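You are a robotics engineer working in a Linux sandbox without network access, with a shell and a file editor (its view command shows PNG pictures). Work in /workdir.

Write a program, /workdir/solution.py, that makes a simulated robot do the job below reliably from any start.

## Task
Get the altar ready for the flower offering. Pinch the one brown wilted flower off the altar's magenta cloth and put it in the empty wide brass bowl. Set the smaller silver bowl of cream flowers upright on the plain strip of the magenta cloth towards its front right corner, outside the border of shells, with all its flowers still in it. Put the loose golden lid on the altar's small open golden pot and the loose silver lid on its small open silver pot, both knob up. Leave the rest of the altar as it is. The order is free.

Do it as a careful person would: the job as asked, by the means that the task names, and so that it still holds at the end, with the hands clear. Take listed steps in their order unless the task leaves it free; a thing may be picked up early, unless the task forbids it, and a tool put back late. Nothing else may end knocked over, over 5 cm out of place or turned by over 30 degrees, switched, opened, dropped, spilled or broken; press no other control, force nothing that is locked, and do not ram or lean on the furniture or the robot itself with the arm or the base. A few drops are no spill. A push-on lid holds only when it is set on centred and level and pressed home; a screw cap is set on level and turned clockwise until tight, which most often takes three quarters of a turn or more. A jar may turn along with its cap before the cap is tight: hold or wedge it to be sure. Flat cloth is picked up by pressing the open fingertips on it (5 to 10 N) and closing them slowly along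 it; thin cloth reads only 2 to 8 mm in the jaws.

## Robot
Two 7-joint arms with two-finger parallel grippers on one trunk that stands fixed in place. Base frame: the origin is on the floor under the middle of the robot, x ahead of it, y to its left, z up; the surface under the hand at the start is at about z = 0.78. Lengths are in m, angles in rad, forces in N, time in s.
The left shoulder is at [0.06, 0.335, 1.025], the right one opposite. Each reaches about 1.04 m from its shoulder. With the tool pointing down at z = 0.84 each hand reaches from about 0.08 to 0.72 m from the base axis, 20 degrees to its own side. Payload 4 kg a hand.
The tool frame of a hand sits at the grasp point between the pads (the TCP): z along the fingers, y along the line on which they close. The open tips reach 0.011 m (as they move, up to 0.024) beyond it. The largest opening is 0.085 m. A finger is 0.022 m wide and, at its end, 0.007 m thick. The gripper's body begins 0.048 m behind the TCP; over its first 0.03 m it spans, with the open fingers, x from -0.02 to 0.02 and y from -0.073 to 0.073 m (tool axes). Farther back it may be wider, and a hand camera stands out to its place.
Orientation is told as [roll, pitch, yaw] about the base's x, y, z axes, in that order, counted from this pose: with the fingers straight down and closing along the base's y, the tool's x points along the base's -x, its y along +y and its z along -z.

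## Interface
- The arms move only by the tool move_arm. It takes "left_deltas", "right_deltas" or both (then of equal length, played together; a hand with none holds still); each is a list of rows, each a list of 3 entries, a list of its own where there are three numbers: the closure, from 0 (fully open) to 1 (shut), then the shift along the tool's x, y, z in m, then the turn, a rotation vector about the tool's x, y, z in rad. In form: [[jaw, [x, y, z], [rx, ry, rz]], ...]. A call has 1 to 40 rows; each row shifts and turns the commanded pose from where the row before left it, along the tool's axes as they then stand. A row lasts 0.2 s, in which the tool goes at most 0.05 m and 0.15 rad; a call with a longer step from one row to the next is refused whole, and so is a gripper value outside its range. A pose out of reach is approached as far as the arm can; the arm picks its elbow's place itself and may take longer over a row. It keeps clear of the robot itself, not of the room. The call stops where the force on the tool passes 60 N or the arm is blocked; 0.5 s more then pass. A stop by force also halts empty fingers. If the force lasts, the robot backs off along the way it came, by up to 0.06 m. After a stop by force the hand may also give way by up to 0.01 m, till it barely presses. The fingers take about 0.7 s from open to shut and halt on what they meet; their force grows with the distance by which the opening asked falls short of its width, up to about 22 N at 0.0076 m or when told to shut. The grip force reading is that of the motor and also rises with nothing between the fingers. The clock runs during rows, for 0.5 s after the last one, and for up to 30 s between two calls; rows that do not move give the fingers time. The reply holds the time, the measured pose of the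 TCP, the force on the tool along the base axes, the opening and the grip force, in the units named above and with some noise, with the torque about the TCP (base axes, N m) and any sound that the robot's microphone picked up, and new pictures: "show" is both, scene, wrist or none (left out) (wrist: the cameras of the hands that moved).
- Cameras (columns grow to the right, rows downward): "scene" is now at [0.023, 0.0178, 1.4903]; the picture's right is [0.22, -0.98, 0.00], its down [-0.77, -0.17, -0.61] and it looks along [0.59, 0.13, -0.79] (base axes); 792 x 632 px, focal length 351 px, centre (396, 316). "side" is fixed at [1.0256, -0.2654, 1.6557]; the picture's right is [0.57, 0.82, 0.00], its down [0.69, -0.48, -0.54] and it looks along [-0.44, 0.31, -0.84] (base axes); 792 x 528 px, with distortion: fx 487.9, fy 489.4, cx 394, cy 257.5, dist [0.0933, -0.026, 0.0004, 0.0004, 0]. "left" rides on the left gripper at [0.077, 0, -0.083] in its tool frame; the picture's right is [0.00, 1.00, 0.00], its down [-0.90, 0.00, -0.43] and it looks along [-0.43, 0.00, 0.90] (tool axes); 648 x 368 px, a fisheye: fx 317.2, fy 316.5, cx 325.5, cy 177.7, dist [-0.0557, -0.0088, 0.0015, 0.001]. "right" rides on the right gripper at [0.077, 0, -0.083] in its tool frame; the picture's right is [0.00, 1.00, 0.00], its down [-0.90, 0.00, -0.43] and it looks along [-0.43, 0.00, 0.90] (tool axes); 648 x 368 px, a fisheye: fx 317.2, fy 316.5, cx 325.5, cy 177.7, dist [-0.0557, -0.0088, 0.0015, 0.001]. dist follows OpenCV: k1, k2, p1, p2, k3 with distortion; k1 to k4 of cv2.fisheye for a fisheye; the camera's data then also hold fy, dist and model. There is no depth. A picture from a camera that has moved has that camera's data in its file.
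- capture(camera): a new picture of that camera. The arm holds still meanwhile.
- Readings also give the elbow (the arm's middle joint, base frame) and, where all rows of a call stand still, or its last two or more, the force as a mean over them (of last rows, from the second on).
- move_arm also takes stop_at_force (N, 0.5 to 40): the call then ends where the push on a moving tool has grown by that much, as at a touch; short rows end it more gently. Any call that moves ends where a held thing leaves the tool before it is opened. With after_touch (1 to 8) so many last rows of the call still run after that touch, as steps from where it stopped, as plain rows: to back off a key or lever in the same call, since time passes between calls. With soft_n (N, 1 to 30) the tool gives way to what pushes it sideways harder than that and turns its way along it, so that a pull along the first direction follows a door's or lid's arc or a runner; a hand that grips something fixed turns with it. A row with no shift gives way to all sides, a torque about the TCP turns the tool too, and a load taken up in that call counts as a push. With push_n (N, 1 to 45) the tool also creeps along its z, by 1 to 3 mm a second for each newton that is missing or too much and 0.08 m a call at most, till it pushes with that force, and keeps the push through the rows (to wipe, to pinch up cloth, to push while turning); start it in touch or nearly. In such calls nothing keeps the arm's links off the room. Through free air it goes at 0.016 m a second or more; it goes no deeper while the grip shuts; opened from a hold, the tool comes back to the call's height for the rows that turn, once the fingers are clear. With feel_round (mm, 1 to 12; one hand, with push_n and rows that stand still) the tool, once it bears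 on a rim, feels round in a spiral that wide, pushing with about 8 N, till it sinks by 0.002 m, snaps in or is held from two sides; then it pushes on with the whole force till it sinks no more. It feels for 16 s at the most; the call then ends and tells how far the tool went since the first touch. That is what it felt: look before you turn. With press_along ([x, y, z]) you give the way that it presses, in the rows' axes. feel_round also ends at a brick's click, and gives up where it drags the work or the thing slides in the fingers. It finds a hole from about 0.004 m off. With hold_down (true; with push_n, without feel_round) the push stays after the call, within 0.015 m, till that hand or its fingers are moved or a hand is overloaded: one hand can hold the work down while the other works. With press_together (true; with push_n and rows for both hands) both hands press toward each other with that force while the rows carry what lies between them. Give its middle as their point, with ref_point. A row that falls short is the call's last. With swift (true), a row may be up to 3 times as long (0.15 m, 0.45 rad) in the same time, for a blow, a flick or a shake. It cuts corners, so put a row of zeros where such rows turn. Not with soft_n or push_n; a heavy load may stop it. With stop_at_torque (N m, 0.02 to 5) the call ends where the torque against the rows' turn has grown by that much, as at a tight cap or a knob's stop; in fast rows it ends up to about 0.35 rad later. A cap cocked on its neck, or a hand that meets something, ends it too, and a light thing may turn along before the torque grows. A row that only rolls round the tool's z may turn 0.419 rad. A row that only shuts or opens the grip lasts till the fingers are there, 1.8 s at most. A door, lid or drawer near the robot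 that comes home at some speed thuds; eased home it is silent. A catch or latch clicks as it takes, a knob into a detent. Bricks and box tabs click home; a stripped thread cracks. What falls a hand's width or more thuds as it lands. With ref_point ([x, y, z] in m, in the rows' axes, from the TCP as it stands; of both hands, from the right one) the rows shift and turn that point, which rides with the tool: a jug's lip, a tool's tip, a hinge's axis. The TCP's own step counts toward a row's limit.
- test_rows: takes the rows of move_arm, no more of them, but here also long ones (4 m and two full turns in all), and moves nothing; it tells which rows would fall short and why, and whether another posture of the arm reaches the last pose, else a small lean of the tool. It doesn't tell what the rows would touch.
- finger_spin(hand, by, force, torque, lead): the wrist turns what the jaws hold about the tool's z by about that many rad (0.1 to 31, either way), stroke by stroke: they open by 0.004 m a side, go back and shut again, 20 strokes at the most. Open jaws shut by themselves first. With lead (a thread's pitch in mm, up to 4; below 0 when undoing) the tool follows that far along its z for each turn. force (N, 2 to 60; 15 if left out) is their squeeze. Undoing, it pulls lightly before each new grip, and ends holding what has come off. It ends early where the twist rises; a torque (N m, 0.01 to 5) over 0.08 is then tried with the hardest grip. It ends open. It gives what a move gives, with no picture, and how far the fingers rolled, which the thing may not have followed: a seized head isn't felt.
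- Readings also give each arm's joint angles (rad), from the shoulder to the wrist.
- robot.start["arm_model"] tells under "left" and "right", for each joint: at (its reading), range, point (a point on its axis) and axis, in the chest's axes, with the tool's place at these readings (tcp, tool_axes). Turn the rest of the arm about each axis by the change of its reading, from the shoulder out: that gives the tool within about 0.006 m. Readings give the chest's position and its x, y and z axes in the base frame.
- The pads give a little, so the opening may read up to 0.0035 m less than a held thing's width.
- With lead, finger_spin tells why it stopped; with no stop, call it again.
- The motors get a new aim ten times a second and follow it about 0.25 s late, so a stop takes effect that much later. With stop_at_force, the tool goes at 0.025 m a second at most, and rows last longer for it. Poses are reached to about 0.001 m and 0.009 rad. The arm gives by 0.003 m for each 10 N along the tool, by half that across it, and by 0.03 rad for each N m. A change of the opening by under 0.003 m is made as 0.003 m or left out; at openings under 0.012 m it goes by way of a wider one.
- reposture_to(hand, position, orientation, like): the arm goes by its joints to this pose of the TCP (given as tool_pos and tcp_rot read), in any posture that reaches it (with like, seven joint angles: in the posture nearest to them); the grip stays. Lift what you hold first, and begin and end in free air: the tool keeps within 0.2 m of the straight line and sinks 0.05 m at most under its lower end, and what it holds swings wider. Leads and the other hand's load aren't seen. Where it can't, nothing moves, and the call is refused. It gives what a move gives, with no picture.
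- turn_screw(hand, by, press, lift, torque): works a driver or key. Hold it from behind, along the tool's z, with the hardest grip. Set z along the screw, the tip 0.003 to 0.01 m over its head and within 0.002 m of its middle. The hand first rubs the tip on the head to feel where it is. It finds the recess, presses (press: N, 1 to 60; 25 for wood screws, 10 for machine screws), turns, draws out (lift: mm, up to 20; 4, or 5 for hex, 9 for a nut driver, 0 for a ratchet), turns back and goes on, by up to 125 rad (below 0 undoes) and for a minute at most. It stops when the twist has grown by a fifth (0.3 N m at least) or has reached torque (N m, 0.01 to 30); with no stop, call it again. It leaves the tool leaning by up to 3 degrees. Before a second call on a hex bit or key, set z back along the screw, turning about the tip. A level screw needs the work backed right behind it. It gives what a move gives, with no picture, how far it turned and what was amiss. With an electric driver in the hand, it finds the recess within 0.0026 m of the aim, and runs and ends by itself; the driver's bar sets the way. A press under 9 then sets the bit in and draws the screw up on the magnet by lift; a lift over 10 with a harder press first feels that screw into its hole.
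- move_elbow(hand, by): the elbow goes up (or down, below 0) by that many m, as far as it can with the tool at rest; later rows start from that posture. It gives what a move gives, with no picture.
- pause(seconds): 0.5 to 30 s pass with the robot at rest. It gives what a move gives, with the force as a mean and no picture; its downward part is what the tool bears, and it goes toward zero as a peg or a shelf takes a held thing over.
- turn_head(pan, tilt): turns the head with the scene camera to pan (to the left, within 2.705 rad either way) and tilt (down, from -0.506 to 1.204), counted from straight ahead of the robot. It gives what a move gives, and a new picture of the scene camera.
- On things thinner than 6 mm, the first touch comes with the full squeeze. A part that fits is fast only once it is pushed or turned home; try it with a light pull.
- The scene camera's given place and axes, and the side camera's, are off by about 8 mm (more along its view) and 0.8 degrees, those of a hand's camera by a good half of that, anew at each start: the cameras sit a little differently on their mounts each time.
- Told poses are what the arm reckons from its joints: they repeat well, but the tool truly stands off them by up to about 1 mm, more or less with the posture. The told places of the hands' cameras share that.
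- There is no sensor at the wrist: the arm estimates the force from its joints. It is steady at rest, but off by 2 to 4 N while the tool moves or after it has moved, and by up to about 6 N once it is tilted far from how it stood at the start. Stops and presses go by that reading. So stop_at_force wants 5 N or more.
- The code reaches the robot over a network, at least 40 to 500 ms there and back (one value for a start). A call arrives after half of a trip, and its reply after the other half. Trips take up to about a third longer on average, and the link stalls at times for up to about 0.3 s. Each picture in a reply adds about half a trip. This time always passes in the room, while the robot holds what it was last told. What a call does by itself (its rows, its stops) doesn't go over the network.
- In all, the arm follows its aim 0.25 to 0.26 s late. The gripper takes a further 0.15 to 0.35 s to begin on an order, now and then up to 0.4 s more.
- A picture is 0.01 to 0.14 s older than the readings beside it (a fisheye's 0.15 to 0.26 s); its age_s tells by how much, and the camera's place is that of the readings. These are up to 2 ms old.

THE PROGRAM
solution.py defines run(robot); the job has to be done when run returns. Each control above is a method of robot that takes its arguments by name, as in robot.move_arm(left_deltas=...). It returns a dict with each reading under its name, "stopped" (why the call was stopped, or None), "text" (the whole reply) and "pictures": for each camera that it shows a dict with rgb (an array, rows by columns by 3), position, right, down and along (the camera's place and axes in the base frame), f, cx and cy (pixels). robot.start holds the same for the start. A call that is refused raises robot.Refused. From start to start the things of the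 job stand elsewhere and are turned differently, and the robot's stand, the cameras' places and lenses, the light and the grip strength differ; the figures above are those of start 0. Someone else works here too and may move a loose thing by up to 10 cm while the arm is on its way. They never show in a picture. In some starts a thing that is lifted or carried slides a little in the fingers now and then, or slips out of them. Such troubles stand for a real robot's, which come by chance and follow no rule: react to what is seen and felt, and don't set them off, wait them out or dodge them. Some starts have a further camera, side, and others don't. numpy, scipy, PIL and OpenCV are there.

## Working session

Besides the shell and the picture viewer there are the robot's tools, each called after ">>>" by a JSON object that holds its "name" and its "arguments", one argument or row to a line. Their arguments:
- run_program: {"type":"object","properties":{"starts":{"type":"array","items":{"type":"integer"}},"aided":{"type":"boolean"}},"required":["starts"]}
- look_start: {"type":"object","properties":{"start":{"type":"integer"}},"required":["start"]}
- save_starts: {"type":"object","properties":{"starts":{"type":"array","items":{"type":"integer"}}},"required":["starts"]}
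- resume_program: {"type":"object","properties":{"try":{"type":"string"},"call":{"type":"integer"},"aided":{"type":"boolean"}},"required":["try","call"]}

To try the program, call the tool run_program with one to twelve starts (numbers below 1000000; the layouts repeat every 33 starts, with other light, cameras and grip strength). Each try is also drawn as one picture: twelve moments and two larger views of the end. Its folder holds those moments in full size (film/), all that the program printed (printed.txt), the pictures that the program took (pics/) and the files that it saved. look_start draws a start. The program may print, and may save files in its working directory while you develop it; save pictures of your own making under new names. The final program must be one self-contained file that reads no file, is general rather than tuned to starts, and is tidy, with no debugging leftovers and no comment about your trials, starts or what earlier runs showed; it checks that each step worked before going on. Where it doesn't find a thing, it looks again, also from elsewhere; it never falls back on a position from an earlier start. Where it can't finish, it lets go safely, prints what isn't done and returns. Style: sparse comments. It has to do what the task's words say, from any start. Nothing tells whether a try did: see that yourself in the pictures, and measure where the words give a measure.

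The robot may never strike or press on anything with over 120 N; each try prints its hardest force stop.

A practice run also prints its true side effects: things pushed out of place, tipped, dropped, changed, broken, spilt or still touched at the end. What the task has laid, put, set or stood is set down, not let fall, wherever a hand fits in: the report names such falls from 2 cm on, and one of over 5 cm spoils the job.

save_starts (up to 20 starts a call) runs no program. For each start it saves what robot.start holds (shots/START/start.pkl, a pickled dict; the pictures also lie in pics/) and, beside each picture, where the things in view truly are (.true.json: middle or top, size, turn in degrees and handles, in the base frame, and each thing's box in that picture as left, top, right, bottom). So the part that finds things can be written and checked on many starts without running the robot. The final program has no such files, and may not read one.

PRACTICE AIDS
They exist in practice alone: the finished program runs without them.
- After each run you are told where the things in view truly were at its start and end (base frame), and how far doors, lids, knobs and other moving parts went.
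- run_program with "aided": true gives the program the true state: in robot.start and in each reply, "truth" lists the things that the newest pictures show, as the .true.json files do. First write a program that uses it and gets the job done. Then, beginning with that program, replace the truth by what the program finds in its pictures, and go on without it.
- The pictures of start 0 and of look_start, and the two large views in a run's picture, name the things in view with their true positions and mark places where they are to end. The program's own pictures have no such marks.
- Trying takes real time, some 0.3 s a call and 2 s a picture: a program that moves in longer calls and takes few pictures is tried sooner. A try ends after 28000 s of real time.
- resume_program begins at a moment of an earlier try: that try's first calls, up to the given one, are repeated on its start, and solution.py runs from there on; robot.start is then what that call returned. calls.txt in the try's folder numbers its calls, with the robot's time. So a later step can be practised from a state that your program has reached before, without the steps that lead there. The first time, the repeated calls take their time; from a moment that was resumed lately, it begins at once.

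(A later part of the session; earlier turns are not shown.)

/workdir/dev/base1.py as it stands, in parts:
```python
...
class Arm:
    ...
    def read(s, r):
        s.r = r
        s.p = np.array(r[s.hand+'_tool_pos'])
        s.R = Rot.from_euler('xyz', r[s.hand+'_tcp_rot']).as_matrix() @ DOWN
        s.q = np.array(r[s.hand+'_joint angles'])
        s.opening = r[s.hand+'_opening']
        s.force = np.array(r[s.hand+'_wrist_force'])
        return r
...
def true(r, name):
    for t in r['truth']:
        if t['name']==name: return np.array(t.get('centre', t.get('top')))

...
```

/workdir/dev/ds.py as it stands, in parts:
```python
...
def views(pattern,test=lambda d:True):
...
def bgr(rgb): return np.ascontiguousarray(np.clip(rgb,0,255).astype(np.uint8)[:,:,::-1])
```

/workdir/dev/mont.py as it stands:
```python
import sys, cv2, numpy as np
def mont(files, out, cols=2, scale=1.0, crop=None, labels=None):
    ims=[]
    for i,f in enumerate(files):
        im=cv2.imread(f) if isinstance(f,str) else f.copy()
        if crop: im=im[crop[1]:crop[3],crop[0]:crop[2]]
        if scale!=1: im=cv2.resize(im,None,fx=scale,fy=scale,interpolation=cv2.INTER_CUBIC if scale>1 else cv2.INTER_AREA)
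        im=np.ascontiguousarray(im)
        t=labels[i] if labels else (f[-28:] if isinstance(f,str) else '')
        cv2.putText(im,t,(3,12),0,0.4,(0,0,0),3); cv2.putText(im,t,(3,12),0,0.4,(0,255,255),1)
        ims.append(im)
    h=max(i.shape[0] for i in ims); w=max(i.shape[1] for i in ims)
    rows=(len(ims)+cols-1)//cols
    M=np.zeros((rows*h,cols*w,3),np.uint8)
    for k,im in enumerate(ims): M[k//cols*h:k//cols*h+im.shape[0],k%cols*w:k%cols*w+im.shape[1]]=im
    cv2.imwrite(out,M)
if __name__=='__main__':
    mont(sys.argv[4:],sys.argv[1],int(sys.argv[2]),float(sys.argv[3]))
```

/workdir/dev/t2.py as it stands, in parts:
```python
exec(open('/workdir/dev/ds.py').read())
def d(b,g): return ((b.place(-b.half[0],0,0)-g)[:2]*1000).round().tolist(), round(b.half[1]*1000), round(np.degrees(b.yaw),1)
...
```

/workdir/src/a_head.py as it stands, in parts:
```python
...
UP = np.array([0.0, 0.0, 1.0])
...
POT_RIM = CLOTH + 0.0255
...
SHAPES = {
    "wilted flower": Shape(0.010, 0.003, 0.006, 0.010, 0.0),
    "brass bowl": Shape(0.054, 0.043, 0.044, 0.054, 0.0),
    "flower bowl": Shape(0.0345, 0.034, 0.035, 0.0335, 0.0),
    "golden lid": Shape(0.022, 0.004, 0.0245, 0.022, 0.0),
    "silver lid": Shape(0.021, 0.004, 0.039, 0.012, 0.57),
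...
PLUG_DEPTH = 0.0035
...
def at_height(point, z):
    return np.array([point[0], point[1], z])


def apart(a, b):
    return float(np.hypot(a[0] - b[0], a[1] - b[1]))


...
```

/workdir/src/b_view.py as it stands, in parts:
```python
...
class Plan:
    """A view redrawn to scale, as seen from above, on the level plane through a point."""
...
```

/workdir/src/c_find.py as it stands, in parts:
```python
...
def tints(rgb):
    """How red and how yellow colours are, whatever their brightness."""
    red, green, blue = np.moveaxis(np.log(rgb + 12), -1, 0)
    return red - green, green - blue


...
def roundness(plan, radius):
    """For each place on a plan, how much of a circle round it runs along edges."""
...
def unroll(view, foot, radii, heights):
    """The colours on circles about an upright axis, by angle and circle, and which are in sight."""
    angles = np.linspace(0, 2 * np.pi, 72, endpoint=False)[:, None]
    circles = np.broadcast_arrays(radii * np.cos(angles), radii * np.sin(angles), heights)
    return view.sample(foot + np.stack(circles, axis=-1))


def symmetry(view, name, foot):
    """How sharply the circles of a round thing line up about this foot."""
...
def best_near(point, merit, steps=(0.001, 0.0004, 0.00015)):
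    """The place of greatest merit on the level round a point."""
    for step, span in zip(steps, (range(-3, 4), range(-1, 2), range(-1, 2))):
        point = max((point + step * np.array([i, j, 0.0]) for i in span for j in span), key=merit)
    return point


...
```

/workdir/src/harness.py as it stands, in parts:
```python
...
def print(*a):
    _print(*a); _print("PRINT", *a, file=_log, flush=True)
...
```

```bash
cd /workdir && cat src/c_find.py
```

```text
# ---------------------------------------------------------------- finding things

def tints(rgb):
    """How red and how yellow colours are, whatever their brightness."""
    red, green, blue = np.moveaxis(np.log(rgb + 12), -1, 0)
    return red - green, green - blue


def is_cloth(rgb):
    red, yellow = tints(rgb)
    return (red > 0.55) & (yellow < -0.2)


def roundness(plan, radius):
    """For each place on a plan, how much of a circle round it runs along edges."""
    shades = np.log(cv2.GaussianBlur(plan.rgb, (0, 0), 0.8) + 20)
    slopes = cv2.Sobel(shades, -1, 1, 0) + 1j * cv2.Sobel(shades, -1, 0, 1)
    edges = (slopes ** 2).sum(axis=2) + 6 * (slopes[..., 0] - slopes[..., 2]) ** 2
    seen = ndimage.minimum_filter(plan.seen, 3)
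    edges *= seen / (np.abs(edges) + 0.05)
    span = np.arange(-int(radius / plan.step) - 3, int(radius / plan.step) + 4)
    around = span[None, :] + 1j * span[:, None]
    ring = np.exp(-(np.abs(around) - radius / plan.step) ** 2)
    ring /= ring.sum()
    along = fftconvolve(edges, ring * np.exp(-2j * np.angle(around)), "same").real
    return along / np.maximum(fftconvolve(seen, ring, "same"), 0.7)


def unroll(view, foot, radii, heights):
    """The colours on circles about an upright axis, by angle and circle, and which are in sight."""
    angles = np.linspace(0, 2 * np.pi, 72, endpoint=False)[:, None]
    circles = np.broadcast_arrays(radii * np.cos(angles), radii * np.sin(angles), heights)
    return view.sample(foot + np.stack(circles, axis=-1))


def symmetry(view, name, foot):
    """How sharply the circles of a round thing line up about this foot."""
    shape = SHAPES[name]
    radii = np.arange(shape.inner - 0.003, shape.radius + 0.003, 0.0005)
    rgb, seen = unroll(view, foot, radii, shape.rim + shape.slope * np.maximum(shape.radius - radii, 0))
    steps = np.diff(np.log(rgb + 20), axis=1) * (seen[:, 1:] & seen[:, :-1])[..., None]
    return np.sum(np.mean(steps, axis=0) ** 2) + 4 * np.sum(np.mean(steps[..., 0] - steps[..., 2], axis=0) ** 2)


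def best_near(point, merit, steps=(0.001, 0.0004, 0.00015)):
    """The place of greatest merit on the level round a point."""
    for step, span in zip(steps, (range(-3, 4), range(-1, 2), range(-1, 2))):
        point = max((point + step * np.array([i, j, 0.0]) for i in span for j in span), key=merit)
    return point


def knob_darkness(view, knob):
    """How much darker a ball at this place is than what is seen round it."""
    across = np.linalg.svd((knob - view.position)[None])[2][1:]
    angles = np.linspace(0, 2 * np.pi, 24, endpoint=False)
    spokes = np.column_stack([np.cos(angles), np.sin(angles)]) @ across
    rgb, _ = view.sample(knob + KNOB_RADIUS * np.array([0.6, 0.8, 1.2, 1.4])[:, None, None] * spokes)
    shades = np.log(rgb + 20).mean(axis=2)
    return float(np.mean(np.minimum(shades[2:].mean(axis=0) - shades[:2].mean(axis=0), 0.4)))


def find_round(view, name, middle, reach, allowed):
    """The merit and the foot of the likeliest sighting of a round thing that stands on this level, or None."""
    shape = SHAPES[name]
    radius = shape.inner if name.endswith("pot") else shape.radius
    plan = Plan(view, middle + shape.rim * UP, reach + shape.radius, 0.001 if radius < 0.03 else 0.0015)
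    score = roundness(plan, radius) * allowed(plan.points)
    score *= np.linalg.norm(plan.points - plan.middle, axis=-1) < reach
    sightings = []
    for row, column in np.argwhere((score == ndimage.maximum_filter(score, 15)) & (score > 0.4)):
        foot, merit = at_height(plan.points[row, column], middle[2]), score[row, column]
        inside, seen_inside = unroll(view, foot, np.linspace(0.2, 0.85, 8) * radius, shape.rim)
        around, seen_around = unroll(view, foot, shape.radius + np.array([0.005, 0.008, 0.011]), shape.rim)
        if min(seen_inside.mean(), seen_around.mean()) < 0.4:
            continue
        colour = tints(np.median(inside[seen_inside], axis=0))
        if tints(np.median(around[seen_around], axis=0))[1] > 0.45:
            continue
        if not all(low < tint < high for tint, (low, high) in zip(colour, TINTS[name])):
            continue
        foot = best_near(foot, lambda place: symmetry(view, name, place))
        if name == "silver lid":
            merit += knob_darkness(view, find_knob(view, foot)) - 0.28
        if merit > 0.6:
            sightings.append((merit, foot))
    return max(sightings, key=lambda sighting: sighting[0], default=None)


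def find_knob(view, foot):
    """Where the silver lid's dark ball is."""
    return best_near(foot + (SHAPES["silver lid"].height - KNOB_RADIUS) * UP, lambda knob: knob_darkness(view, knob))


def held_foot(view, name, foot):
    """Where the foot of a held thing is in the tool's axes, going by the part of its rim that shows."""
    tcp, axes, _ = view.tool
    across = np.linspace(-2.0, 2.0, 9)
    weights = across * np.exp(-across ** 2)

    def contrast(place):
        rgb, seen = unroll(view, place, SHAPES[name].radius + 0.0003 + 0.001 * across, SHAPES[name].rim)
        spokes = rgb[seen.all(axis=1)]
        return np.sum(tints(spokes)[0] @ weights) / max(len(spokes), 16)

    place = best_near(best_near(tcp + axes @ foot, contrast, (0.002,)), contrast)
    return axes.T @ (place - tcp) if contrast(place) > 0.25 else foot


def find_flower(view, middle, reach, allowed):
    """The merit and the place of the likeliest lone flower on this level, or None."""
    plan = Plan(view, middle + SHAPES["wilted flower"].rim * UP, reach + 0.02, 0.001)
    yellow = tints(cv2.GaussianBlur(plan.rgb, (0, 0), 0.7))[1]
    distance = np.hypot(*np.mgrid[-15:16, -15:16])
    around = cv2.dilate(cv2.GaussianBlur(yellow, (0, 0), 1.5), ((distance > 13.5) & (distance < 15)).astype(np.uint8))
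    score = cv2.filter2D(yellow, -1, (distance < 9) / np.sum(distance < 9)) - around
    score *= ndimage.minimum_filter(plan.seen, 21) & allowed(plan.points)
    row, column = np.unravel_index(np.argmax(score), score.shape)
    if score[row, column] < (0.12 if middle[2] > COUNTER + 0.03 else 0.05):
        return None
    close = np.linalg.norm(plan.points - plan.points[row, column], axis=-1) < 0.0135
    petals = close & (yellow > around[row, column] + score[row, column])
    (x, y), _ = cv2.minEnclosingCircle(np.float32(1000 * plan.points[petals][:, :2]))
    return score[row, column], np.array([x / 1000, y / 1000, middle[2]])


def find_altar(view):
    """The altar's top as a block, from the outline of its cloth, or None."""
    plan = Plan(view, [0.85, 0.0, CLOTH], 0.55, 0.002)
    cloth = is_cloth(cv2.GaussianBlur(plan.rgb, (0, 0), 1)) & plan.seen
    labels, _ = ndimage.label(ndimage.binary_opening(cloth, iterations=2))
    sizes = np.bincount(labels.ravel())[1:]
    if sizes.max(initial=0) * plan.step ** 2 < 0.03:
        return None
    cloth = labels == 1 + np.argmax(sizes)
    down, right = np.gradient(ndimage.gaussian_filter(cloth.astype(float), 4))
    yaw = np.angle(np.sum((down + 1j * right) ** 4)) / 4
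    x, y = (plan.points[cloth][:, :2] @ turn2d(yaw)).T

    def edge(values, along):
        lines = np.round((along - along.min()) / 0.01).astype(int)
        return np.percentile(ndimage.maximum(values, lines, np.unique(lines)), 60)

    front, left, right = -edge(-x, y), edge(y, x), -edge(-y, x)
    front += DRAPE * max(front - view.position[0], 0.0) / (view.position[2] - CLOTH)
    if left - right < 0.4:
        return None
    return Block((0.0, 0.0), CLOTH, yaw=yaw).beside((front, front + ALTAR_DEPTH), (right, left), CLOTH)


def find_border(view, altar, known):
    """The square of shells, and whatever stands on the plain strips beside it but the known things, as blocks."""
    step, (deep, wide) = 0.002, altar.half
    xs, ys = np.arange(0.004 - deep, deep - 0.02, step), np.arange(0.008 - wide, wide - 0.008, step)
    points = np.array([[altar.place(x, y, CLOTH + 0.003) for y in ys] for x in xs])
    rgb, seen = view.sample(points)
    covered = ~is_cloth(rgb) & seen

    def span(values, shares):
        labels, _ = ndimage.label(ndimage.binary_closing(shares > 0.45, iterations=3))
        run = values[labels == 1 + np.argmax(np.bincount(labels, minlength=2)[1:])]
        if len(run) * step < 0.2:
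            raise Setback("the border of shells is not in sight")
        return run[0] - 0.004, run[-1] + 0.004

    right, left = span(ys, covered.sum(axis=0) / np.maximum(seen.sum(axis=0), 1))
    front, _ = span(xs, covered[:, (ys > right) & (ys < left)].mean(axis=1))
    covered[:, (ys > right - 0.004) & (ys < left + 0.004)] = False
    for block in known:
        covered &= block.distance(points) > 0.006
    labels, _ = ndimage.label(ndimage.binary_opening(covered, iterations=6))
    ornaments = [altar.beside(xs[rows][[0, -1]], ys[columns][[0, -1]], CLOTH + 0.072)
                 for rows, columns in ndimage.find_objects(labels)]
    return altar.beside((front, deep), (right, left), CLOTH + 0.012), ornaments
```

```bash
cd /workdir && cat src/d_arm.py src/harness.py
```

```text
# ---------------------------------------------------------------- arms

class Block:
    """An upright obstacle: a rectangle on the plan, grown by a radius, up to a height."""

    def __init__(self, middle, top, radius=0.0, half=(0.0, 0.0), yaw=0.0):
        self.middle, self.top, self.radius = np.array(middle[:2], float), top, radius
        self.half, self.yaw = np.array(half, float), yaw

    def local(self, points):
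        return (np.asarray(points)[..., :2] - self.middle) @ turn2d(self.yaw)

    def place(self, x, y, z):
        return at_height(self.middle + turn2d(self.yaw) @ [x, y], z)

    def beside(self, xs, ys, top):
        """A block that spans these ranges along this one's axes."""
        return Block(self.place(np.mean(xs), np.mean(ys), 0.0), top, 0.0, (np.ptp(xs) / 2, np.ptp(ys) / 2), self.yaw)

    def distance(self, points):
        return np.linalg.norm(np.maximum(np.abs(self.local(points)) - self.half, 0.0), axis=-1) - self.radius


def hand_balls(tcp, axes, opening):
    """Centres and radii of balls that enclose the fingers, the camera and the wrist."""
    balls = [(0, 0, -0.11, 0.048), (-0.05, 0, -0.11, 0.024), (0.085, 0, -0.095, 0.028), (0, 0, -0.055, 0.02),
             (0, 0, -0.18, 0.05), (0, 0, -0.25, 0.05), (0, 0, -WRIST_TO_TCP, 0.06)]
    for side in (-1, 1):
        balls += [(0, side * opening / 2, tip_length(opening) - 0.01, 0.012),
                  (0, side * (opening / 2 + 0.01), -0.018, 0.016),
                  (0, side * 0.05, -0.065, 0.023), (0.055, side * 0.025, -0.15, 0.03)]
    balls = np.array(balls)
    return tcp + balls[:, :3] @ axes.T, balls[:, 3]


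def clearance(tcp, axes, opening, blocks):
    centres, radii = hand_balls(tcp, axes, opening)
    gaps = [np.hypot(np.maximum(block.distance(centres), 0), np.maximum(centres[:, 2] - block.top, 0)) - radii
            for block in blocks]
    return float(np.min(gaps, initial=1.0))


def between(start, end, share):
    """The pose that share of the way from one pose to another."""
    turn = Rotation.from_matrix(start[1].T @ end[1]).as_rotvec()
    return start[0] + share * (end[0] - start[0]), start[1] @ Rotation.from_rotvec(share * turn).as_matrix()


def angle_between(a, b):
    return float(Rotation.from_matrix(a.T @ b).magnitude())


# What a hand carries: its name, its foot in the tool's axes, and the pose in which it was taken up.
Load = namedtuple("Load", "name foot origin")


class Arm:
    def __init__(self, robot, hand):
        self.robot, self.hand = robot, hand
        self.side = 1 if hand == "left" else -1
        self.shoulder = np.add(robot.start["chest position"], robot.start["arm_model"][hand]["point"][1])
        self.mount = np.zeros(6)
        self.width = FULL_OPENING
        self.load = None
        self._note(robot.start)
        self.aim = (self.tcp, self.axes)

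    def _note(self, reply):
        self.tcp = np.array(reply[f"{self.hand}_tool_pos"])
        self.axes = Rotation.from_euler("xyz", reply[f"{self.hand}_tcp_rot"]).as_matrix() @ np.diag([-1.0, 1.0, -1.0])
        self.joints = np.array(reply[f"{self.hand}_joint angles"])
        self.opening = reply[f"{self.hand}_opening"]
        self.squeeze = reply[f"{self.hand}_grip_force"]

    def bearing(self, point):
        return float(np.arctan2(point[1] - self.shoulder[1], point[0] - self.shoulder[0]))

    def stretch(self, tcp, axes):
        return float(np.linalg.norm(tcp - WRIST_TO_TCP * axes[:, 2] - self.shoulder))

    def reaches(self, tcp, axes):
        return WRIST_RANGE[0] < self.stretch(tcp, axes) < WRIST_RANGE[1]

    def holds(self):
        return self.squeeze > 0.6 and self.opening > 0.003

    def _play(self, poses, **options):
        """Runs through poses, one to a row; tells whether the last was reached."""
        for first in range(0, len(poses), 40):
            rows = []
            for tcp, axes in poses[first:first + 40]:
                shift = self.aim[1].T @ (tcp - self.aim[0])
                turn = Rotation.from_matrix(self.aim[1].T @ axes).as_rotvec()
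                rows.append([float(1 - self.width / FULL_OPENING), shift.tolist(), turn.tolist()])
                self.aim = (tcp, axes)
            reply = self.robot.move_arm(**{f"{self.hand}_deltas": rows}, **options)
            self._note(reply)
            short = np.linalg.norm(self.tcp - self.aim[0]) > 0.006 or angle_between(self.axes, self.aim[1]) > 0.04
            if reply["stopped"] or short:
                self.aim = (self.tcp, self.axes)
                return False
        return True

    def follow(self, poses, speed=0.2):
        """Goes through poses, starting and ending gently."""
        poses = [self.aim, *poses]
        costs = [max(np.linalg.norm(b[0] - a[0]) / (0.2 * speed), angle_between(a[1], b[1]) / 0.14, 1e-6)
                 for a, b in zip(poses, poses[1:])]
        marks = np.concatenate([[0.0], np.cumsum(costs)])
        count = int(np.ceil(marks[-1])) + 2
        pace = np.minimum(np.minimum(np.arange(1, count + 1), np.arange(count, 0, -1)), 3)
        rows = []
        for mark in np.cumsum(pace) / pace.sum() * marks[-1]:
            leg = min(np.searchsorted(marks, mark) - 1, len(costs) - 1)
            rows.append(between(poses[leg], poses[leg + 1], (mark - marks[leg]) / costs[leg]))
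        return self._play(rows)

    def move(self, tcp, axes=None, speed=0.2):
        return self.follow([(np.asarray(tcp, float), self.aim[1] if axes is None else axes)], speed)

    def shift(self, by, speed=0.1):
        return self.move(self.aim[0] + by, speed=speed)

    def feel(self, tcp, step=0.004, force=6.0):
        """Goes straight and slowly to a place; tells whether something was touched on the way."""
        axes = self.aim[1]
        count = max(int(np.ceil(np.linalg.norm(tcp - self.aim[0]) / step)), 1)
        rows = [between(self.aim, (tcp, axes), (i + 1) / count) for i in range(count)]
        return not self._play(rows, stop_at_force=force)

    def grip(self, width):
        self.width = width
        self._play([self.aim] * 3)

    def rest(self):
        self._note(self.robot.pause(seconds=0.5))
        self.aim = (self.tcp, self.axes)

    def look(self):
        self.rest()
        picture = self.robot.capture(camera=self.hand)["pictures"][self.hand]
        return View(picture, self.mount, (self.tcp, self.axes, self.opening))




# ================= development harness =================
import pickle as _pickle, inspect as _inspect, time as _time
_NAMES = {"wilted flower": "wilted jasmine flower", "brass bowl": "brass offering bowl", "flower bowl": "small flower bowl",
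          "golden lid": "golden turmeric pot lid", "silver lid": "silver kumkum pot lid",
          "golden pot": "golden turmeric pot", "silver pot": "silver kumkum pot"}
_S = dict(truth=None, n=0, calls=0, last={})
_log = open("log.txt", "w")
_print = print
def print(*a):
    _print(*a); _print("PRINT", *a, file=_log, flush=True)
def _where():
    return [f.function for f in _inspect.stack()[2:12] if f.function in dir(Job) + dir(Arm) and not f.function.startswith("_")]
class _Spy:
    def __init__(s, robot):
        s._r = robot; s.start = robot.start; s.Refused = robot.Refused
        s._see(robot.start)
    def _see(s, r):
        if r.get("truth") is None: return
        _S["truth"] = r["truth"]
        for t in r["truth"]:
            if t["name"] == "magenta cloth": _S["goal"] = np.array(t["top"])
            if t["name"] in _NAMES.values():
                v = (t["centre"], t["tilt"], t["foot_top_z"])
                if _S["last"].get(t["name"]) != v: _print("      T", t["name"], *v, file=_log)
                _S["last"][t["name"]] = v
    def __getattr__(s, k):
        def call(**kw):
            r = getattr(s._r, k)(**kw); _S["calls"] += 1
            h = "left" if "left_deltas" in kw else "right" if "right_deltas" in kw else kw.get("hand")
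            if h and k != "test_rows":
                extra = [l for l in r["text"].split("\n") if not l.startswith(("left_", "right_", "clock", "chest", "head", "left joints", "right joints"))]
                _print(_S["calls"], r["clock"], "<".join(_where()[:3]), h[0], len(kw.get(h + "_deltas", [])), r[h + "_tool_pos"], "w", r[h + "_opening"], "g", r[h + "_grip_force"],
                       "F", r[h + "_wrist_force"], "q", np.round(r[h + "_joint angles"], 1).tolist(), " | ".join(extra)[:170], file=_log, flush=True)
            s._see(r)
            return r
        return call
def _keep(view, hand):
    w = _where()
    _pickle.dump(dict(picture=view.picture, tool=view.tool, hand=hand, truth=_S["truth"], last=dict(_S["last"]), goal=_S.get("goal"), where=w, call=_S["calls"],
                      mount=_S.get(hand, np.zeros(6)), places=dict(_S["job"].places)), open("v%03d.pkl" % _S["n"], "wb"))
    _print("   VIEW", _S["n"], hand, "<".join(w[:3]), file=_log, flush=True)
    view.truth = _S["truth"]; _S["n"] += 1
    return view
_look, _head, _init, _run, _set_down = Arm.look, Job.head_view, Job.__init__, run, Job.set_down
def _look2(self):
    _S[self.hand] = self.mount
    return _keep(_look(self), self.hand)
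def _init2(self, robot):
    _S["job"] = self; _init(self, robot)
Arm.look, Job.__init__ = _look2, _init2
def _traced(f):
    def g(view, *a):
        r = f(view, *a)
        name = a[0] if isinstance(a[0], str) else "wilted flower"
        t = _S["last"].get(_NAMES.get(name))
        if f.__name__ == "held_foot": _print("     H", name, np.round(a[1] * 1000, 1), np.round(r * 1000, 1), file=_log)
        elif r: _print("     S", name, round(r[0], 2), np.round(r[1], 4), "err", t and np.round((r[1] - t[0])[:2] * 1000, 1), file=_log)
        elif "survey" not in _where(): _print("     S", name, None, file=_log)
        return r
    return g
find_round, find_flower, held_foot = _traced(find_round), _traced(find_flower), _traced(held_foot)
Job.head_view = lambda self, *a: _keep(_head(self, *a), "scene")
def run(robot):
    _run(_Spy(robot))
    _print("CPU", _time.process_time(), "mounts", np.round(_S["job"].left.mount * 1000, 1), np.round(_S["job"].right.mount * 1000, 1), file=_log, flush=True)
    L = {k: _S["last"].get(n) for k, n in _NAMES.items()}
    if all(L.values()):
        print("END", *[f"{m} off {apart(L[m + ' lid'][0], L[m + ' pot'][0]) * 1000:.0f} z {L[m + ' lid'][0][2]} tilt {L[m + ' lid'][1]};" for m in ("golden", "silver")],
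              f"flower off {apart(L['wilted flower'][0], L['brass bowl'][0]) * 1000:.0f}; bowl off {apart(L['flower bowl'][0], _S['goal']) * 1000:.0f} tilt {L['flower bowl'][1]}")
```

```bash
cd /workdir && cat src/e_job.py; cat dev/ds.py dev/lg.sh
```

```text
# ---------------------------------------------------------------- the job

class Job:
    def __init__(self, robot):
        self.robot = robot
        self.left, self.right = Arm(robot, "left"), Arm(robot, "right")
        self.altar = None
        self.border = None
        self.ornaments = []
        self.places = {}
        self.missing = set()

    # ---- getting about

    def flanks(self):
        """Room kept free for the wall to the altar's left and the rack before its right corner."""
        deep, wide = self.altar.half
        return [self.altar.beside((-deep - 0.095, deep), (wide + 0.15, wide + 0.27), COUNTER + 2.0),
                self.altar.beside((-deep - 0.235, -deep - 0.075), (-wide - 0.3, -wide + 0.04), COUNTER + 0.245)]

    def things(self, without=()):
        return [Block(place, place[2] + SHAPES[name].height, SHAPES[name].radius)
                for name, place in self.places.items() if name not in without]

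    def low_blocks(self, without=()):
        deep, wide = self.altar.half
        blocks = [self.altar, self.altar.beside((-deep - 0.13, deep), (wide + 0.05, wide + 0.15), COUNTER + 0.05)]
        if self.border is not None:
            blocks += [self.border, Block(self.border.middle, CLOTH + 0.08, 0.095)]
        return blocks + self.things(without) + self.ornaments

    def hub(self, z):
        """A place over the open counter before the altar."""
        return self.altar.place(-self.altar.half[0] - 0.2, 0.1, z)

    def safe_height(self, arm, tcp, axes, blocks):
        """The lowest height of the TCP at which hand and load pass over what stands here, the elbow not cramped."""
        centres, radii = hand_balls(tcp, axes, max(arm.width, arm.opening))
        lowest = centres[:, 2] - radii
        if arm.load:
            centres = np.vstack([centres, tcp + axes @ arm.load.foot])
            radii, lowest = np.append(radii, SHAPES[arm.load.name].radius), np.append(lowest, centres[-1, 2])
        floor = np.full(len(radii), COUNTER + 0.018)
        for block in blocks:
            floor = np.maximum(floor, block.top - 2.0 * np.maximum(block.distance(centres) - radii - 0.012, 0.0))
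        rise = np.max(floor + 0.012 - lowest)
        wrist = tcp - WRIST_TO_TCP * axes[:, 2] - arm.shoulder
        lacking = (WRIST_RANGE[0] - 0.015) ** 2 - wrist[0] ** 2 - wrist[1] ** 2
        return tcp[2] + (max(rise, np.sqrt(lacking) - wrist[2]) if lacking > 0 else rise)

    def travel(self, arm, tcp, axes):
        """Takes the hand to a pose, or as near above it as is clear, over low things and round tall ones."""
        blocks, flanks = self.low_blocks(without=arm.load[:1] if arm.load else ()), self.flanks()

        def route(*stops):
            poses = []
            for a, b in zip(stops, stops[1:]):
                count = int(max(apart(a[0], b[0]) / 0.01, angle_between(a[1], b[1]) / 0.05)) + 2
                for share in np.linspace(0, 1, count):
                    point, turned = between(a, b, share)
                    poses.append((at_height(point, max(point[2], self.safe_height(arm, point, turned, blocks))), turned))
            return poses

        def cost(poses):
            rooms = [min(clearance(*pose, max(arm.width, arm.opening), flanks), 0.02) for pose in poses]
            points = np.array([point for point, _ in poses])
            return np.linalg.norm(np.diff(points, axis=0) * [1, 1, 3], axis=1).sum() - 100 * min(rooms)

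        routes = [route(arm.aim, (tcp, axes))]
        for aside in ([0.0, 0.1, 0.0], [0.0, 0.0, 0.0], [0.08, 0.0, 0.0]):
            hub = self.hub(min(arm.aim[0][2], tcp[2])) + aside
            swung = Rotation.from_rotvec((arm.bearing(hub) - arm.bearing(arm.aim[0])) * UP).as_matrix() @ arm.aim[1]
            routes += [route(arm.aim, (hub, swung), (tcp, axes)), route(arm.aim, (hub, swung), (hub, axes), (tcp, axes))]
        arrived = arm.follow(min(routes, key=cost), 0.1 if arm.load else 0.2)
        self.check_load(arm)
        if not arrived:
            raise Setback(f"the {arm.hand} hand did not get where it should")

    def choose_attitude(self, arm, point, in_tool, tilts, opening, without):
        """The attitude that brings a point of the tool to a place with the most room and the least twist."""
        blocks = self.flanks() + self.low_blocks(without)
        blocks = [block for block in blocks if block is not self.altar or point[2] < CLOTH]
        options = []
        for tilt in tilts:
            for swing in np.radians(np.arange(-100, 101, 10)):
                axes = attitude(arm.bearing(point) + swing, tilt)
                tcp = point - axes @ in_tool
                poses = [tcp, tcp + 0.03 * UP - 0.04 * axes[:, 2]]
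                if all(arm.reaches(pose, axes) for pose in poses):
                    room = min(clearance(pose, axes, opening, blocks) for pose in poses)
                    options.append((100 * min(room, 0.015) - 0.3 * abs(swing) - 2 * abs(tilt - tilts[0]), axes))
        if not options:
            raise Setback(f"the {without[0]} is out of reach")
        return max(options, key=lambda option: option[0])[1]

    def make_way(self, arm):
        """Takes a hand out of the head's view and turns its camera to the front."""
        tcp = arm.shoulder + [0.27, arm.side * 0.1, 0.1]
        heading = np.arctan2(arm.axes[1, 0], arm.axes[0, 0]) % (2 * np.pi)
        if arm.side * arm.joints[6] > 0:
            heading -= 2 * np.pi
        arm.follow([(at_height(arm.tcp, max(tcp[2], arm.tcp[2])), arm.axes),
                    (tcp, attitude(heading / 2, 0.0)), (tcp, attitude(0.0, 0.1))])

    def park(self, arm):
        tcp, axes = arm.shoulder + [0.27, arm.side * 0.1, 0.1], attitude(0.0, 0.1)
        self.travel(arm, self.hub(tcp[2]), axes)
        arm.move(tcp)

    # ---- looking

    def head_view(self, pan, tilt):
        self.robot.turn_head(pan=pan, tilt=tilt)
        return View(self.robot.capture(camera="scene")["pictures"]["scene"])

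    def locate_altar(self):
        for pan, tilt in ((0.0, 0.75), (0.35, 0.6), (-0.35, 0.6)):
            self.altar = find_altar(self.head_view(pan, tilt))
            if self.altar is not None:
                return
        raise Setback("the altar is not in sight")

    def calibrate(self, arm):
        """Finds how the hand's camera really sits by viewing the counter from several sides."""
        spot, views = self.hub(COUNTER), []
        self.travel(arm, at_height(spot, arm.tcp[2]), arm.aim[1])
        for height in (0.17, 0.2):
            for swing, tilt, rise in ((-1.5, 0.4, 0.0), (0.0, 0.0, 0.0), (0.0, 0.55, 0.07), (1.5, 0.4, 0.0)):
                axes = attitude(arm.bearing(spot) + swing, tilt)
                ahead = at_height(axes[:, 0], 0.0)
                self.travel(arm, spot + (height + rise) * UP - 0.1 * (tilt - 0.2) * ahead, axes)
                views.append(arm.look())
            mount = fit_mount(views, spot)
            if mount is not None:
                arm.mount = mount
                return

    def view_from(self, arm, x, y, height, tilt):
        """A picture from over a place that is given from the middle of the altar's front edge."""
        axes = attitude(self.altar.yaw, tilt)
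        arm.width = FULL_OPENING
        self.travel(arm, self.altar.place(x - self.altar.half[0], y, COUNTER + height) - axes @ CAMERA_IN_TOOL, axes)
        return arm.look()

    def spot(self, view, name, levels, near=None, reach=None):
        """The merit and place of the best sighting of a thing on the counter or the cloth, or None."""
        deep, wide = self.altar.half
        others = self.things(without=(name, name.replace("pot", "lid"), name.replace("lid", "pot")))

        def on_counter(points):
            x, y = np.moveaxis(self.altar.local(points), -1, 0)
            return (x < -deep) & (y > -wide - 0.06) & (y < wide + 0.32)

        def on_cloth(points):
            taken = [] if name.endswith("pot") else others + self.ornaments
            if not name.endswith("lid") and name != "flower bowl":
                taken.append(self.border)
            return np.all([self.altar.distance(points) < 0.01, *(block.distance(points) > 0 for block in taken)], axis=0)

        sightings = []
        for level in levels:
            middle = at_height(view.position if near is None else near, level)
            area = (middle, reach or min(view.position[2] - level, 0.4), on_counter if level == COUNTER else on_cloth)
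            sightings.append(find_flower(view, *area) if name == "wilted flower" else find_round(view, name, *area))
        return max(filter(None, sightings), key=lambda sighting: sighting[0], default=None)

    def survey(self, arm):
        """Looks over the altar and the counter on a hand's side and notes what stands where."""
        view = self.view_from(arm, *VIEWPOINTS[arm.hand][0])
        if arm is self.right:
            self.altar = find_altar(view) or self.altar
            self.border, _ = find_border(view, self.altar, [])
        self.ornaments = []
        sightings = [(name, self.spot(view, name, [CLOTH]))
                     for name in (["wilted flower"] if arm is self.right else ["golden pot", "silver pot"])]
        for viewpoint in VIEWPOINTS[arm.hand][1:3]:
            counter = self.view_from(arm, *viewpoint)
            sightings += [(name, self.spot(counter, name, [COUNTER])) for name in TINTS
                          if not name.endswith("pot") and self.places.get(name, UP * COUNTER)[2] == COUNTER]
        for name, (_, place) in sorted((pair for pair in sightings if pair[1]), key=lambda pair: pair[1][0]):
            self.places[name] = place
        _, self.ornaments = find_border(view, self.altar, self.things())

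    def search(self, arm, name, levels):
        """Looks for a thing from one place after another, the nearest to where it was last seen first."""
        last = self.altar.local(self.places.pop(name, arm.tcp)) + [self.altar.half[0], 0.0]
        best = None
        for viewpoint in sorted(VIEWPOINTS[arm.hand], key=lambda viewpoint: apart(viewpoint, last)):
            sighting = self.spot(self.view_from(arm, *viewpoint), name, levels)
            if sighting and best and apart(sighting[1], best[1]) < 0.01 or sighting and sighting[0] > 0.8:
                best = sighting
                break
            best = max(filter(None, (best, sighting)), key=lambda sighting: sighting[0], default=None)
        if best is None:
            raise Setback(f"the {name} is nowhere to be seen")
        self.places[name] = best[1]

    def close_in(self, arm, name, pose_for):
        """Moves to where a thing is seen well and looks until it is where it was thought to be."""
        for _ in range(4):
            thought = self.places[name]
            tcp, axes = pose_for(thought)
            self.travel(arm, tcp, axes)
            view = arm.look()
            sighting = self.spot(view, name, [thought[2]], thought, 0.012)
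            if sighting:
                self.places[name] = sighting[1]
                return sighting[1], axes, view
            arm.shift(0.06 * UP - 0.06 * axes[:, 2])
            sighting = self.spot(arm.look(), name, [thought[2]], thought, 0.13)
            if sighting is None:
                break
            self.places[name] = sighting[1]
        self.missing.add(name)
        raise Setback(f"the {name} is not where it was")

    # ---- handling

    def take_up(self, arm, name, place):
        arm.load = Load(name, arm.axes.T @ (place - arm.tcp), (arm.tcp, arm.axes))

    def check_load(self, arm):
        if arm.load and not arm.holds():
            arm.rest()
            if not arm.holds():
                name, arm.load = arm.load.name, None
                self.places[name] = arm.tcp
                self.missing.add(name)
                raise Setback(f"the {name} slipped out of the fingers")

    def set_down(self, arm, tcp, slack):
        """Lowers the hand to a place, and as much beyond it, until something bears."""
        arm.move(at_height(tcp, arm.aim[0][2]), speed=0.05)
        if not arm.feel(tcp + 0.008 * UP):
            arm.feel(tcp - slack * UP, 0.001, 5.0)
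        self.check_load(arm)

    def release(self, arm, width):
        self.places[arm.load.name] = arm.tcp + arm.axes @ arm.load.foot
        arm.load = None
        arm.grip(width)

    def pinch_flower(self, arm, name):
        """Takes a flower with no more force than holds it, the fingertips just clear of what it lies on."""
        arm.width = 0.032

        def over_flower(place):
            axes = self.choose_attitude(arm, place, FINGERTIPS, np.arange(0.05, 0.8, 0.05), arm.width, (name,))
            return place - axes @ FINGERTIPS + 0.03 * UP, axes

        place, axes, _ = self.close_in(arm, name, over_flower)
        self.set_down(arm, place - axes @ FINGERTIPS + 0.011 * axes[2, 0] * UP, 0.005)
        arm.move(at_height(arm.aim[0], arm.tcp[2] + 0.0028))
        for width in np.arange(0.0192, 0.015, -0.0005):
            arm.grip(width + 0.0045)
            arm.grip(width)
            arm.rest()
            if arm.squeeze > 1.2:
                return self.take_up(arm, name, place)
        self.missing.add(name)
        raise Setback(f"the pinch missed the {name}")

    def lay_flower(self, arm, bowl, height):
        """Lets the held flower go at a height over a bowl's foot."""
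        def over_bowl(place):
            axes = self.choose_attitude(arm, place + height * UP, FINGERTIPS, (0.15, 0.05, 0.3, 0.45, 0.6), 0.03,
                                        (bowl, arm.load.name))
            return place - axes @ FINGERTIPS + 0.065 * UP - 0.02 * axes[:, 0], axes

        place, axes, _ = self.close_in(arm, bowl, over_bowl)
        tcp = place + height * UP - axes @ FINGERTIPS
        arm.follow([(at_height(tcp, arm.aim[0][2]), axes), (tcp + 0.02 * UP, axes)], 0.1)
        if arm.feel(tcp) and arm.tcp[2] > tcp[2] + 0.006 and arm.holds():
            raise Setback(f"the fingers met something on their way into the {bowl}")
        name = arm.load.name
        self.release(arm, 0.03)
        arm.shift(0.07 * UP)
        sighting = self.spot(arm.look(), bowl, [place[2]], place, 0.02)
        if sighting is None:
            self.missing.update((name, bowl))
            raise Setback(f"the {bowl} was moved")

    def clear_flower(self, arm):
        self.pinch_flower(arm, "wilted flower")
        self.lay_flower(arm, "brass bowl", 0.01)

    def set_bowl(self, arm):
        name = "flower bowl"
        grasp = (SHAPES[name].rim - 0.002) * UP
        front, right = self.altar.local(self.border.place(*-self.border.half, 0.0))
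        goal = self.altar.place(front + 0.07, (right - self.altar.half[1]) / 2, CLOTH)
        tilt = next((tilt for tilt in np.arange(0.15, 1.0, 0.05)
                     if arm.reaches(goal + grasp + 0.04 * UP, attitude(arm.bearing(goal) + 0.3, tilt))), 1.0)
        arm.width = FULL_OPENING

        def over_bowl(place):
            axes = self.choose_attitude(arm, place + grasp, np.zeros(3), (tilt,), FULL_OPENING, (name,))
            return place + grasp - 0.05 * axes[:, 2], axes

        place, axes, _ = self.close_in(arm, name, over_bowl)
        arm.move(at_height(place, arm.aim[0][2]))
        if arm.feel(place + grasp):
            raise Setback("the fingers met something on their way round the flower bowl")
        arm.grip(0.06)
        if not (arm.holds() and arm.opening < 0.076):
            raise Setback("the grip missed the flower bowl")
        self.take_up(arm, name, place)
        axes = self.choose_attitude(arm, goal + grasp, np.zeros(3), (tilt,), FULL_OPENING, (name,))
        self.travel(arm, goal + grasp + 0.02 * UP, axes)
        foot = held_foot(arm.look(), name, arm.load.foot)
        self.set_down(arm, goal - axes @ foot, 0.012)
        self.release(arm, FULL_OPENING)
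        arm.shift(0.03 * UP - 0.03 * axes[:, 2])
        sighting = self.spot(arm.look(), name, [CLOTH], goal, 0.01)
        if sighting is None:
            self.missing.add(name)
            raise Setback("the flower bowl does not stand where it should")
        self.places[name] = sighting[1]

    def cover(self, arm, metal):
        lid, pot = f"{metal} lid", f"{metal} pot"
        knob = (SHAPES[lid].height - KNOB_RADIUS) * UP
        in_tool = np.array([0.0, 0.0, tip_length(2 * KNOB_RADIUS) - (0.0035 if metal == "golden" else 0.007)])
        seat = at_height(self.places[pot], POT_RIM - PLUG_DEPTH)
        for tilt in np.arange(0.3 if metal == "golden" else 0.4, 1.2, 0.02):
            axes = attitude(arm.bearing(seat), tilt)
            if arm.reaches(seat + knob + 0.02 * UP - axes @ in_tool, axes):
                break
        if tilt > 0.8:
            in_tool[0] = -0.004
        arm.width = 0.05

        def over_lid(place):
            axes = self.choose_attitude(arm, place + knob, in_tool, (tilt,), 0.03, (lid,))
            return place + knob - axes @ in_tool - 0.045 * axes[:, 2], axes

        def before_pot(place):
            axes = attitude(arm.bearing(place), tilt)
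            back = at_height(axes[:, 0], 0.0) / np.cos(tilt) * np.interp(tilt, (0.6, 1.0), (0.05, 0.09))
            return at_height(place, POT_RIM + 0.015) - back - axes @ arm.load.foot, axes

        place, axes, _ = self.close_in(arm, lid, over_lid)
        tcp = place + knob - axes @ in_tool
        arm.width = 0.024
        arm.move(at_height(tcp, arm.aim[0][2]))
        if arm.feel(tcp):
            raise Setback(f"the fingers met something on their way to the {lid}")
        arm.grip(0.0)
        if not (arm.holds() and arm.opening < 0.012):
            raise Setback(f"the grip missed the {lid}'s knob")
        self.take_up(arm, lid, place)

        place, axes, view = self.close_in(arm, pot, before_pot)
        foot = held_foot(view, lid, arm.load.foot * [1, 0, 1])
        seat = at_height(place, POT_RIM - PLUG_DEPTH)
        self.travel(arm, seat + 0.012 * UP - axes @ foot, axes)
        arm.rest()
        self.set_down(arm, seat - arm.axes @ foot, 0.0)
        self.release(arm, 0.056)
        self.settle_lid(arm, lid, seat, in_tool)

    def settle_lid(self, arm, lid, seat, in_tool):
        """Looks at a lid that was let go on its pot, and eases it towards the middle until it lies level."""
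        height = arm.tcp[2]
        for _ in range(6):
            arm.shift(-0.012 * arm.axes[:, 2])
            view = arm.look()
            sighting = find_round(view, lid, seat, 0.012, lambda points: True)
            if sighting is None:
                self.missing.add(lid)
                raise Setback(f"the {lid} is not on its pot")
            foot = sighting[1]
            knob = find_knob(view, foot) if lid == "silver lid" else foot
            if apart(foot, seat) > (0.0045 if lid == "silver lid" else 0.0025):
                ease = seat - foot
            elif apart(knob, foot) > 0.0014:
                ease = at_height(knob - foot, 0.0) * 0.002 / apart(knob, foot)
                seat = foot + ease
            else:
                self.places[lid] = foot
                arm.shift(0.02 * UP - 0.02 * arm.axes[:, 2])
                return
            arm.width = 0.024
            arm.move(at_height(knob - arm.axes @ in_tool, height), speed=0.05)
            arm.grip(0.0)
            arm.follow([(arm.aim[0] + 0.001 * UP + share * ease, arm.aim[1]) for share in (0, 1)], 0.01)
            arm.grip(0.056)
        raise Setback(f"the {lid} does not lie level")

    # ---- the whole

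    def let_go(self, arm):
        """Puts what the hand holds back where it came from, and lifts the hand clear."""
        if arm.load and arm.holds():
            tcp, axes = arm.load.origin
            try:
                self.travel(arm, tcp + 0.02 * UP, axes)
            except Setback:
                tcp = at_height(arm.tcp, tcp[2])
            arm.rest()
            arm.feel(at_height(arm.tcp, tcp[2]))
        arm.load = None
        arm.grip(min(max(arm.width, arm.opening + 0.015), FULL_OPENING))
        if arm.tcp[2] < CLOTH + 0.12:
            arm.shift(0.03 * UP - 0.03 * arm.axes[:, 2])

    def attempt(self, arm, needs, step, *arguments):
        """Tries a step until it has worked, looking anew for whatever went missing; tells whether it did."""
        for _ in range(5):
            try:
                for name in needs:
                    if name in self.missing or name not in self.places:
                        self.search(arm, name, LEVELS[name])
                        self.missing.discard(name)
                step(arm, *arguments)
                return True
            except (Setback, self.robot.Refused) as setback:
                print(setback)
                arm.rest()
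                self.let_go(arm)
        return False


def run(robot):
    job = Job(robot)
    job.make_way(job.left)
    job.make_way(job.right)
    job.locate_altar()
    job.calibrate(job.right)
    job.survey(job.right)
    job.attempt(job.right, ("wilted flower", "brass bowl"), job.clear_flower)
    job.attempt(job.right, ("flower bowl",), job.set_bowl)
    job.park(job.right)
    job.calibrate(job.left)
    job.survey(job.left)
    job.attempt(job.left, ("silver lid", "silver pot"), job.cover, "silver")
    job.attempt(job.left, ("golden lid", "golden pot"), job.cover, "golden")
    job.view_from(job.left, -0.03, 0.1, 0.47, 0.6)
    job.park(job.left)
import sys,glob,pickle,os,numpy as np,cv2
sys.path.insert(0,'/workdir/dev')
from mont import mont
for _f in ('a_head','b_view','c_find','d_arm'):
    if os.path.exists(f'/workdir/src/{_f}.py'): exec(compile(open(f'/workdir/src/{_f}.py').read(),_f,'exec'))
NAMES = {"wilted flower": "wilted jasmine flower", "brass bowl": "brass offering bowl", "flower bowl": "small flower bowl",
          "golden lid": "golden turmeric pot lid", "silver lid": "silver kumkum pot lid",
          "golden pot": "golden turmeric pot", "silver pot": "silver kumkum pot"}
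def views(pattern,test=lambda d:True):
    for run in sorted(sum([glob.glob('/workdir/runs/'+p) for p in pattern.split()],[])):
        final={}
        files=sorted(glob.glob(run+'/v*.pkl'))
        for f in files:
            d=pickle.load(open(f,'rb'))
            if not test(d): continue
            v=View(d['picture'],d['mount'],d['tool']); v.d=d; v.tag=run.split('/')[-1].replace('_start','s')+f[-8:-4]
            v.true={k:t for k,n in NAMES.items() for t in (d['truth'] or []) if t['name']==n}
            yield v
def foot(t): return at_height(t['centre'],t['foot_top_z'][0])
def bgr(rgb): return np.ascontiguousarray(np.clip(rgb,0,255).astype(np.uint8)[:,:,::-1])
#!/bin/bash
# usage: lg.sh run from to : compact log lines between two call numbers
awk -v a=$2 -v b=$3 '/^[0-9]/{n=$1} n>=a&&n<=b' runs/$1/log.txt | sed -e 's/stopped in row \([0-9]*\) ([a-z]* hand): the force on the tool changed.*/TOUCH \1/' -e 's/ jasmine//;s/ turmeric//;s/ kumkum//;s/follow<//;s/, / /g' | { if [ -z "$4" ]; then sed 's/ q \[[^]]*\]//'; else cat; fi; }
```

```bash
cd /workdir && cat dev/mont.py && cat > /tmp/g1.py <<'EOF'
exec(open('/workdir/dev/ds.py').read())
ims=[]
for v in views('013_* 010_* 008_*', lambda d:'settle_lid' in d['where']):
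    if 'golden lid' not in v.true or 'golden pot' not in v.true: continue
    l,p=v.true['golden lid'],v.true['golden pot']
    if apart(l['centre'],v.tool[0])>0.05: continue
    seat=at_height(p['centre'],POT_RIM-PLUG_DEPTH)
    name='golden lid'; shape=SHAPES[name]
    plan=Plan(v,seat+shape.rim*UP,0.012+shape.radius,0.001)
    score=roundness(plan,shape.radius)
    score*=np.linalg.norm(plan.points-plan.middle,axis=-1)<0.012
    r,c=np.unravel_index(np.argmax(score),score.shape)
    f=at_height(plan.points[r,c],seat[2])
    inside, si = unroll(v, f, np.linspace(0.2, 0.85, 8) * shape.radius, shape.rim)
    around, sa = unroll(v, f, shape.radius + np.array([0.005, 0.008, 0.011]), shape.rim)
    b=best_near(seat,lambda q:symmetry(v,name,q))
    print(v.tag, l['centre'][2], l['tilt'], 'off',round(apart(l['centre'],p['centre'])*1000,1),'score',round(score[r,c],2),np.round((f-l['centre'])[:2]*1000,1),'seen',round(si.mean(),2),round(sa.mean(),2),
      'in',np.round(tints(np.median(inside[si],axis=0)),2),'around',np.round(tints(np.median(around[sa],axis=0)),2),'sym',np.round((b-l['centre'])[:2]*1000,1),round(symmetry(v,name,b),3))
    P=Plan(v,seat+shape.rim*UP,0.04,0.0003)
    im=bgr(P.rgb*(0.5+0.5*P.seen[...,None])); cv2.putText(im,v.tag,(3,14),0,0.5,(255,255,255),1); ims.append(im)
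mont(ims,6,'/tmp/m.png') if mont.__code__.co_argcount==3 else None
print(mont.__code__.co_varnames)
EOF
python3 /tmp/g1.py
```

```text
import sys, cv2, numpy as np
def mont(files, out, cols=2, scale=1.0, crop=None, labels=None):
    ims=[]
    for i,f in enumerate(files):
        im=cv2.imread(f) if isinstance(f,str) else f.copy()
        if crop: im=im[crop[1]:crop[3],crop[0]:crop[2]]
        if scale!=1: im=cv2.resize(im,None,fx=scale,fy=scale,interpolation=cv2.INTER_CUBIC if scale>1 else cv2.INTER_AREA)
        im=np.ascontiguousarray(im)
        t=labels[i] if labels else (f[-28:] if isinstance(f,str) else '')
        cv2.putText(im,t,(3,12),0,0.4,(0,0,0),3); cv2.putText(im,t,(3,12),0,0.4,(0,255,255),1)
        ims.append(im)
    h=max(i.shape[0] for i in ims); w=max(i.shape[1] for i in ims)
    rows=(len(ims)+cols-1)//cols
    M=np.zeros((rows*h,cols*w,3),np.uint8)
    for k,im in enumerate(ims): M[k//cols*h:k//cols*h+im.shape[0],k%cols*w:k%cols*w+im.shape[1]]=im
    cv2.imwrite(out,M)
if __name__=='__main__':
    mont(sys.argv[4:],sys.argv[1],int(sys.argv[2]),float(sys.argv[3]))
013s11v029 0.89 0 off 1.0 score 0.59 [ 0. -1.] seen 1.0 1.0 in [0.12 0.46] around [ 1.01 -0.6 ] sym [-1.9 -1.6] 0.13
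013s15v026 0.89 0 off 2.2 score 0.64 [1. 0.] seen 1.0 1.0 in [0.18 0.51] around [ 0.97 -0.43] sym [-0.9 -0.4] 0.116
013s15v027 0.89 0 off 1.4 score 0.53 [0. 1.] seen 1.0 1.0 in [0.17 0.51] around [ 0.95 -0.41] sym [ 1.  -0.2] 0.102
013s16v027 0.89 0 off 1.4 score 0.52 [0. 1.] seen 1.0 1.0 in [0.18 0.56] around [ 1.08 -0.46] sym [-1.4  0.8] 0.163
013s25v026 0.89 0 off 1.0 score 0.52 [-1.  0.] seen 1.0 1.0 in [0.16 0.46] around [ 1.   -0.56] sym [-2.1 -0.4] 0.11
013s3v026 0.89 0 off 1.4 score 0.5 [-2.  0.] seen 1.0 0.99 in [0.22 0.6 ] around [ 1.07 -0.4 ] sym [-0.9 -0.6] 0.175
013s7v036 0.89 0 off 1.0 score 0.59 [-2. -1.] seen 1.0 1.0 in [0.19 0.55] around [ 0.99 -0.45] sym [-1.  -1.4] 0.275
('files', 'out', 'cols', 'scale', 'crop', 'labels', 'ims', 'i', 'f', 'im', 't', 'h', 'w', 'rows', 'M', 'k')
```

```bash
cd /workdir && sed -i 's/^mont(ims.*/mont(ims,"\/tmp\/m.png",4)/; s/^print(mont.*//' /tmp/g1.py && python3 /tmp/g1.py >/dev/null
```

```text
(no output)
```

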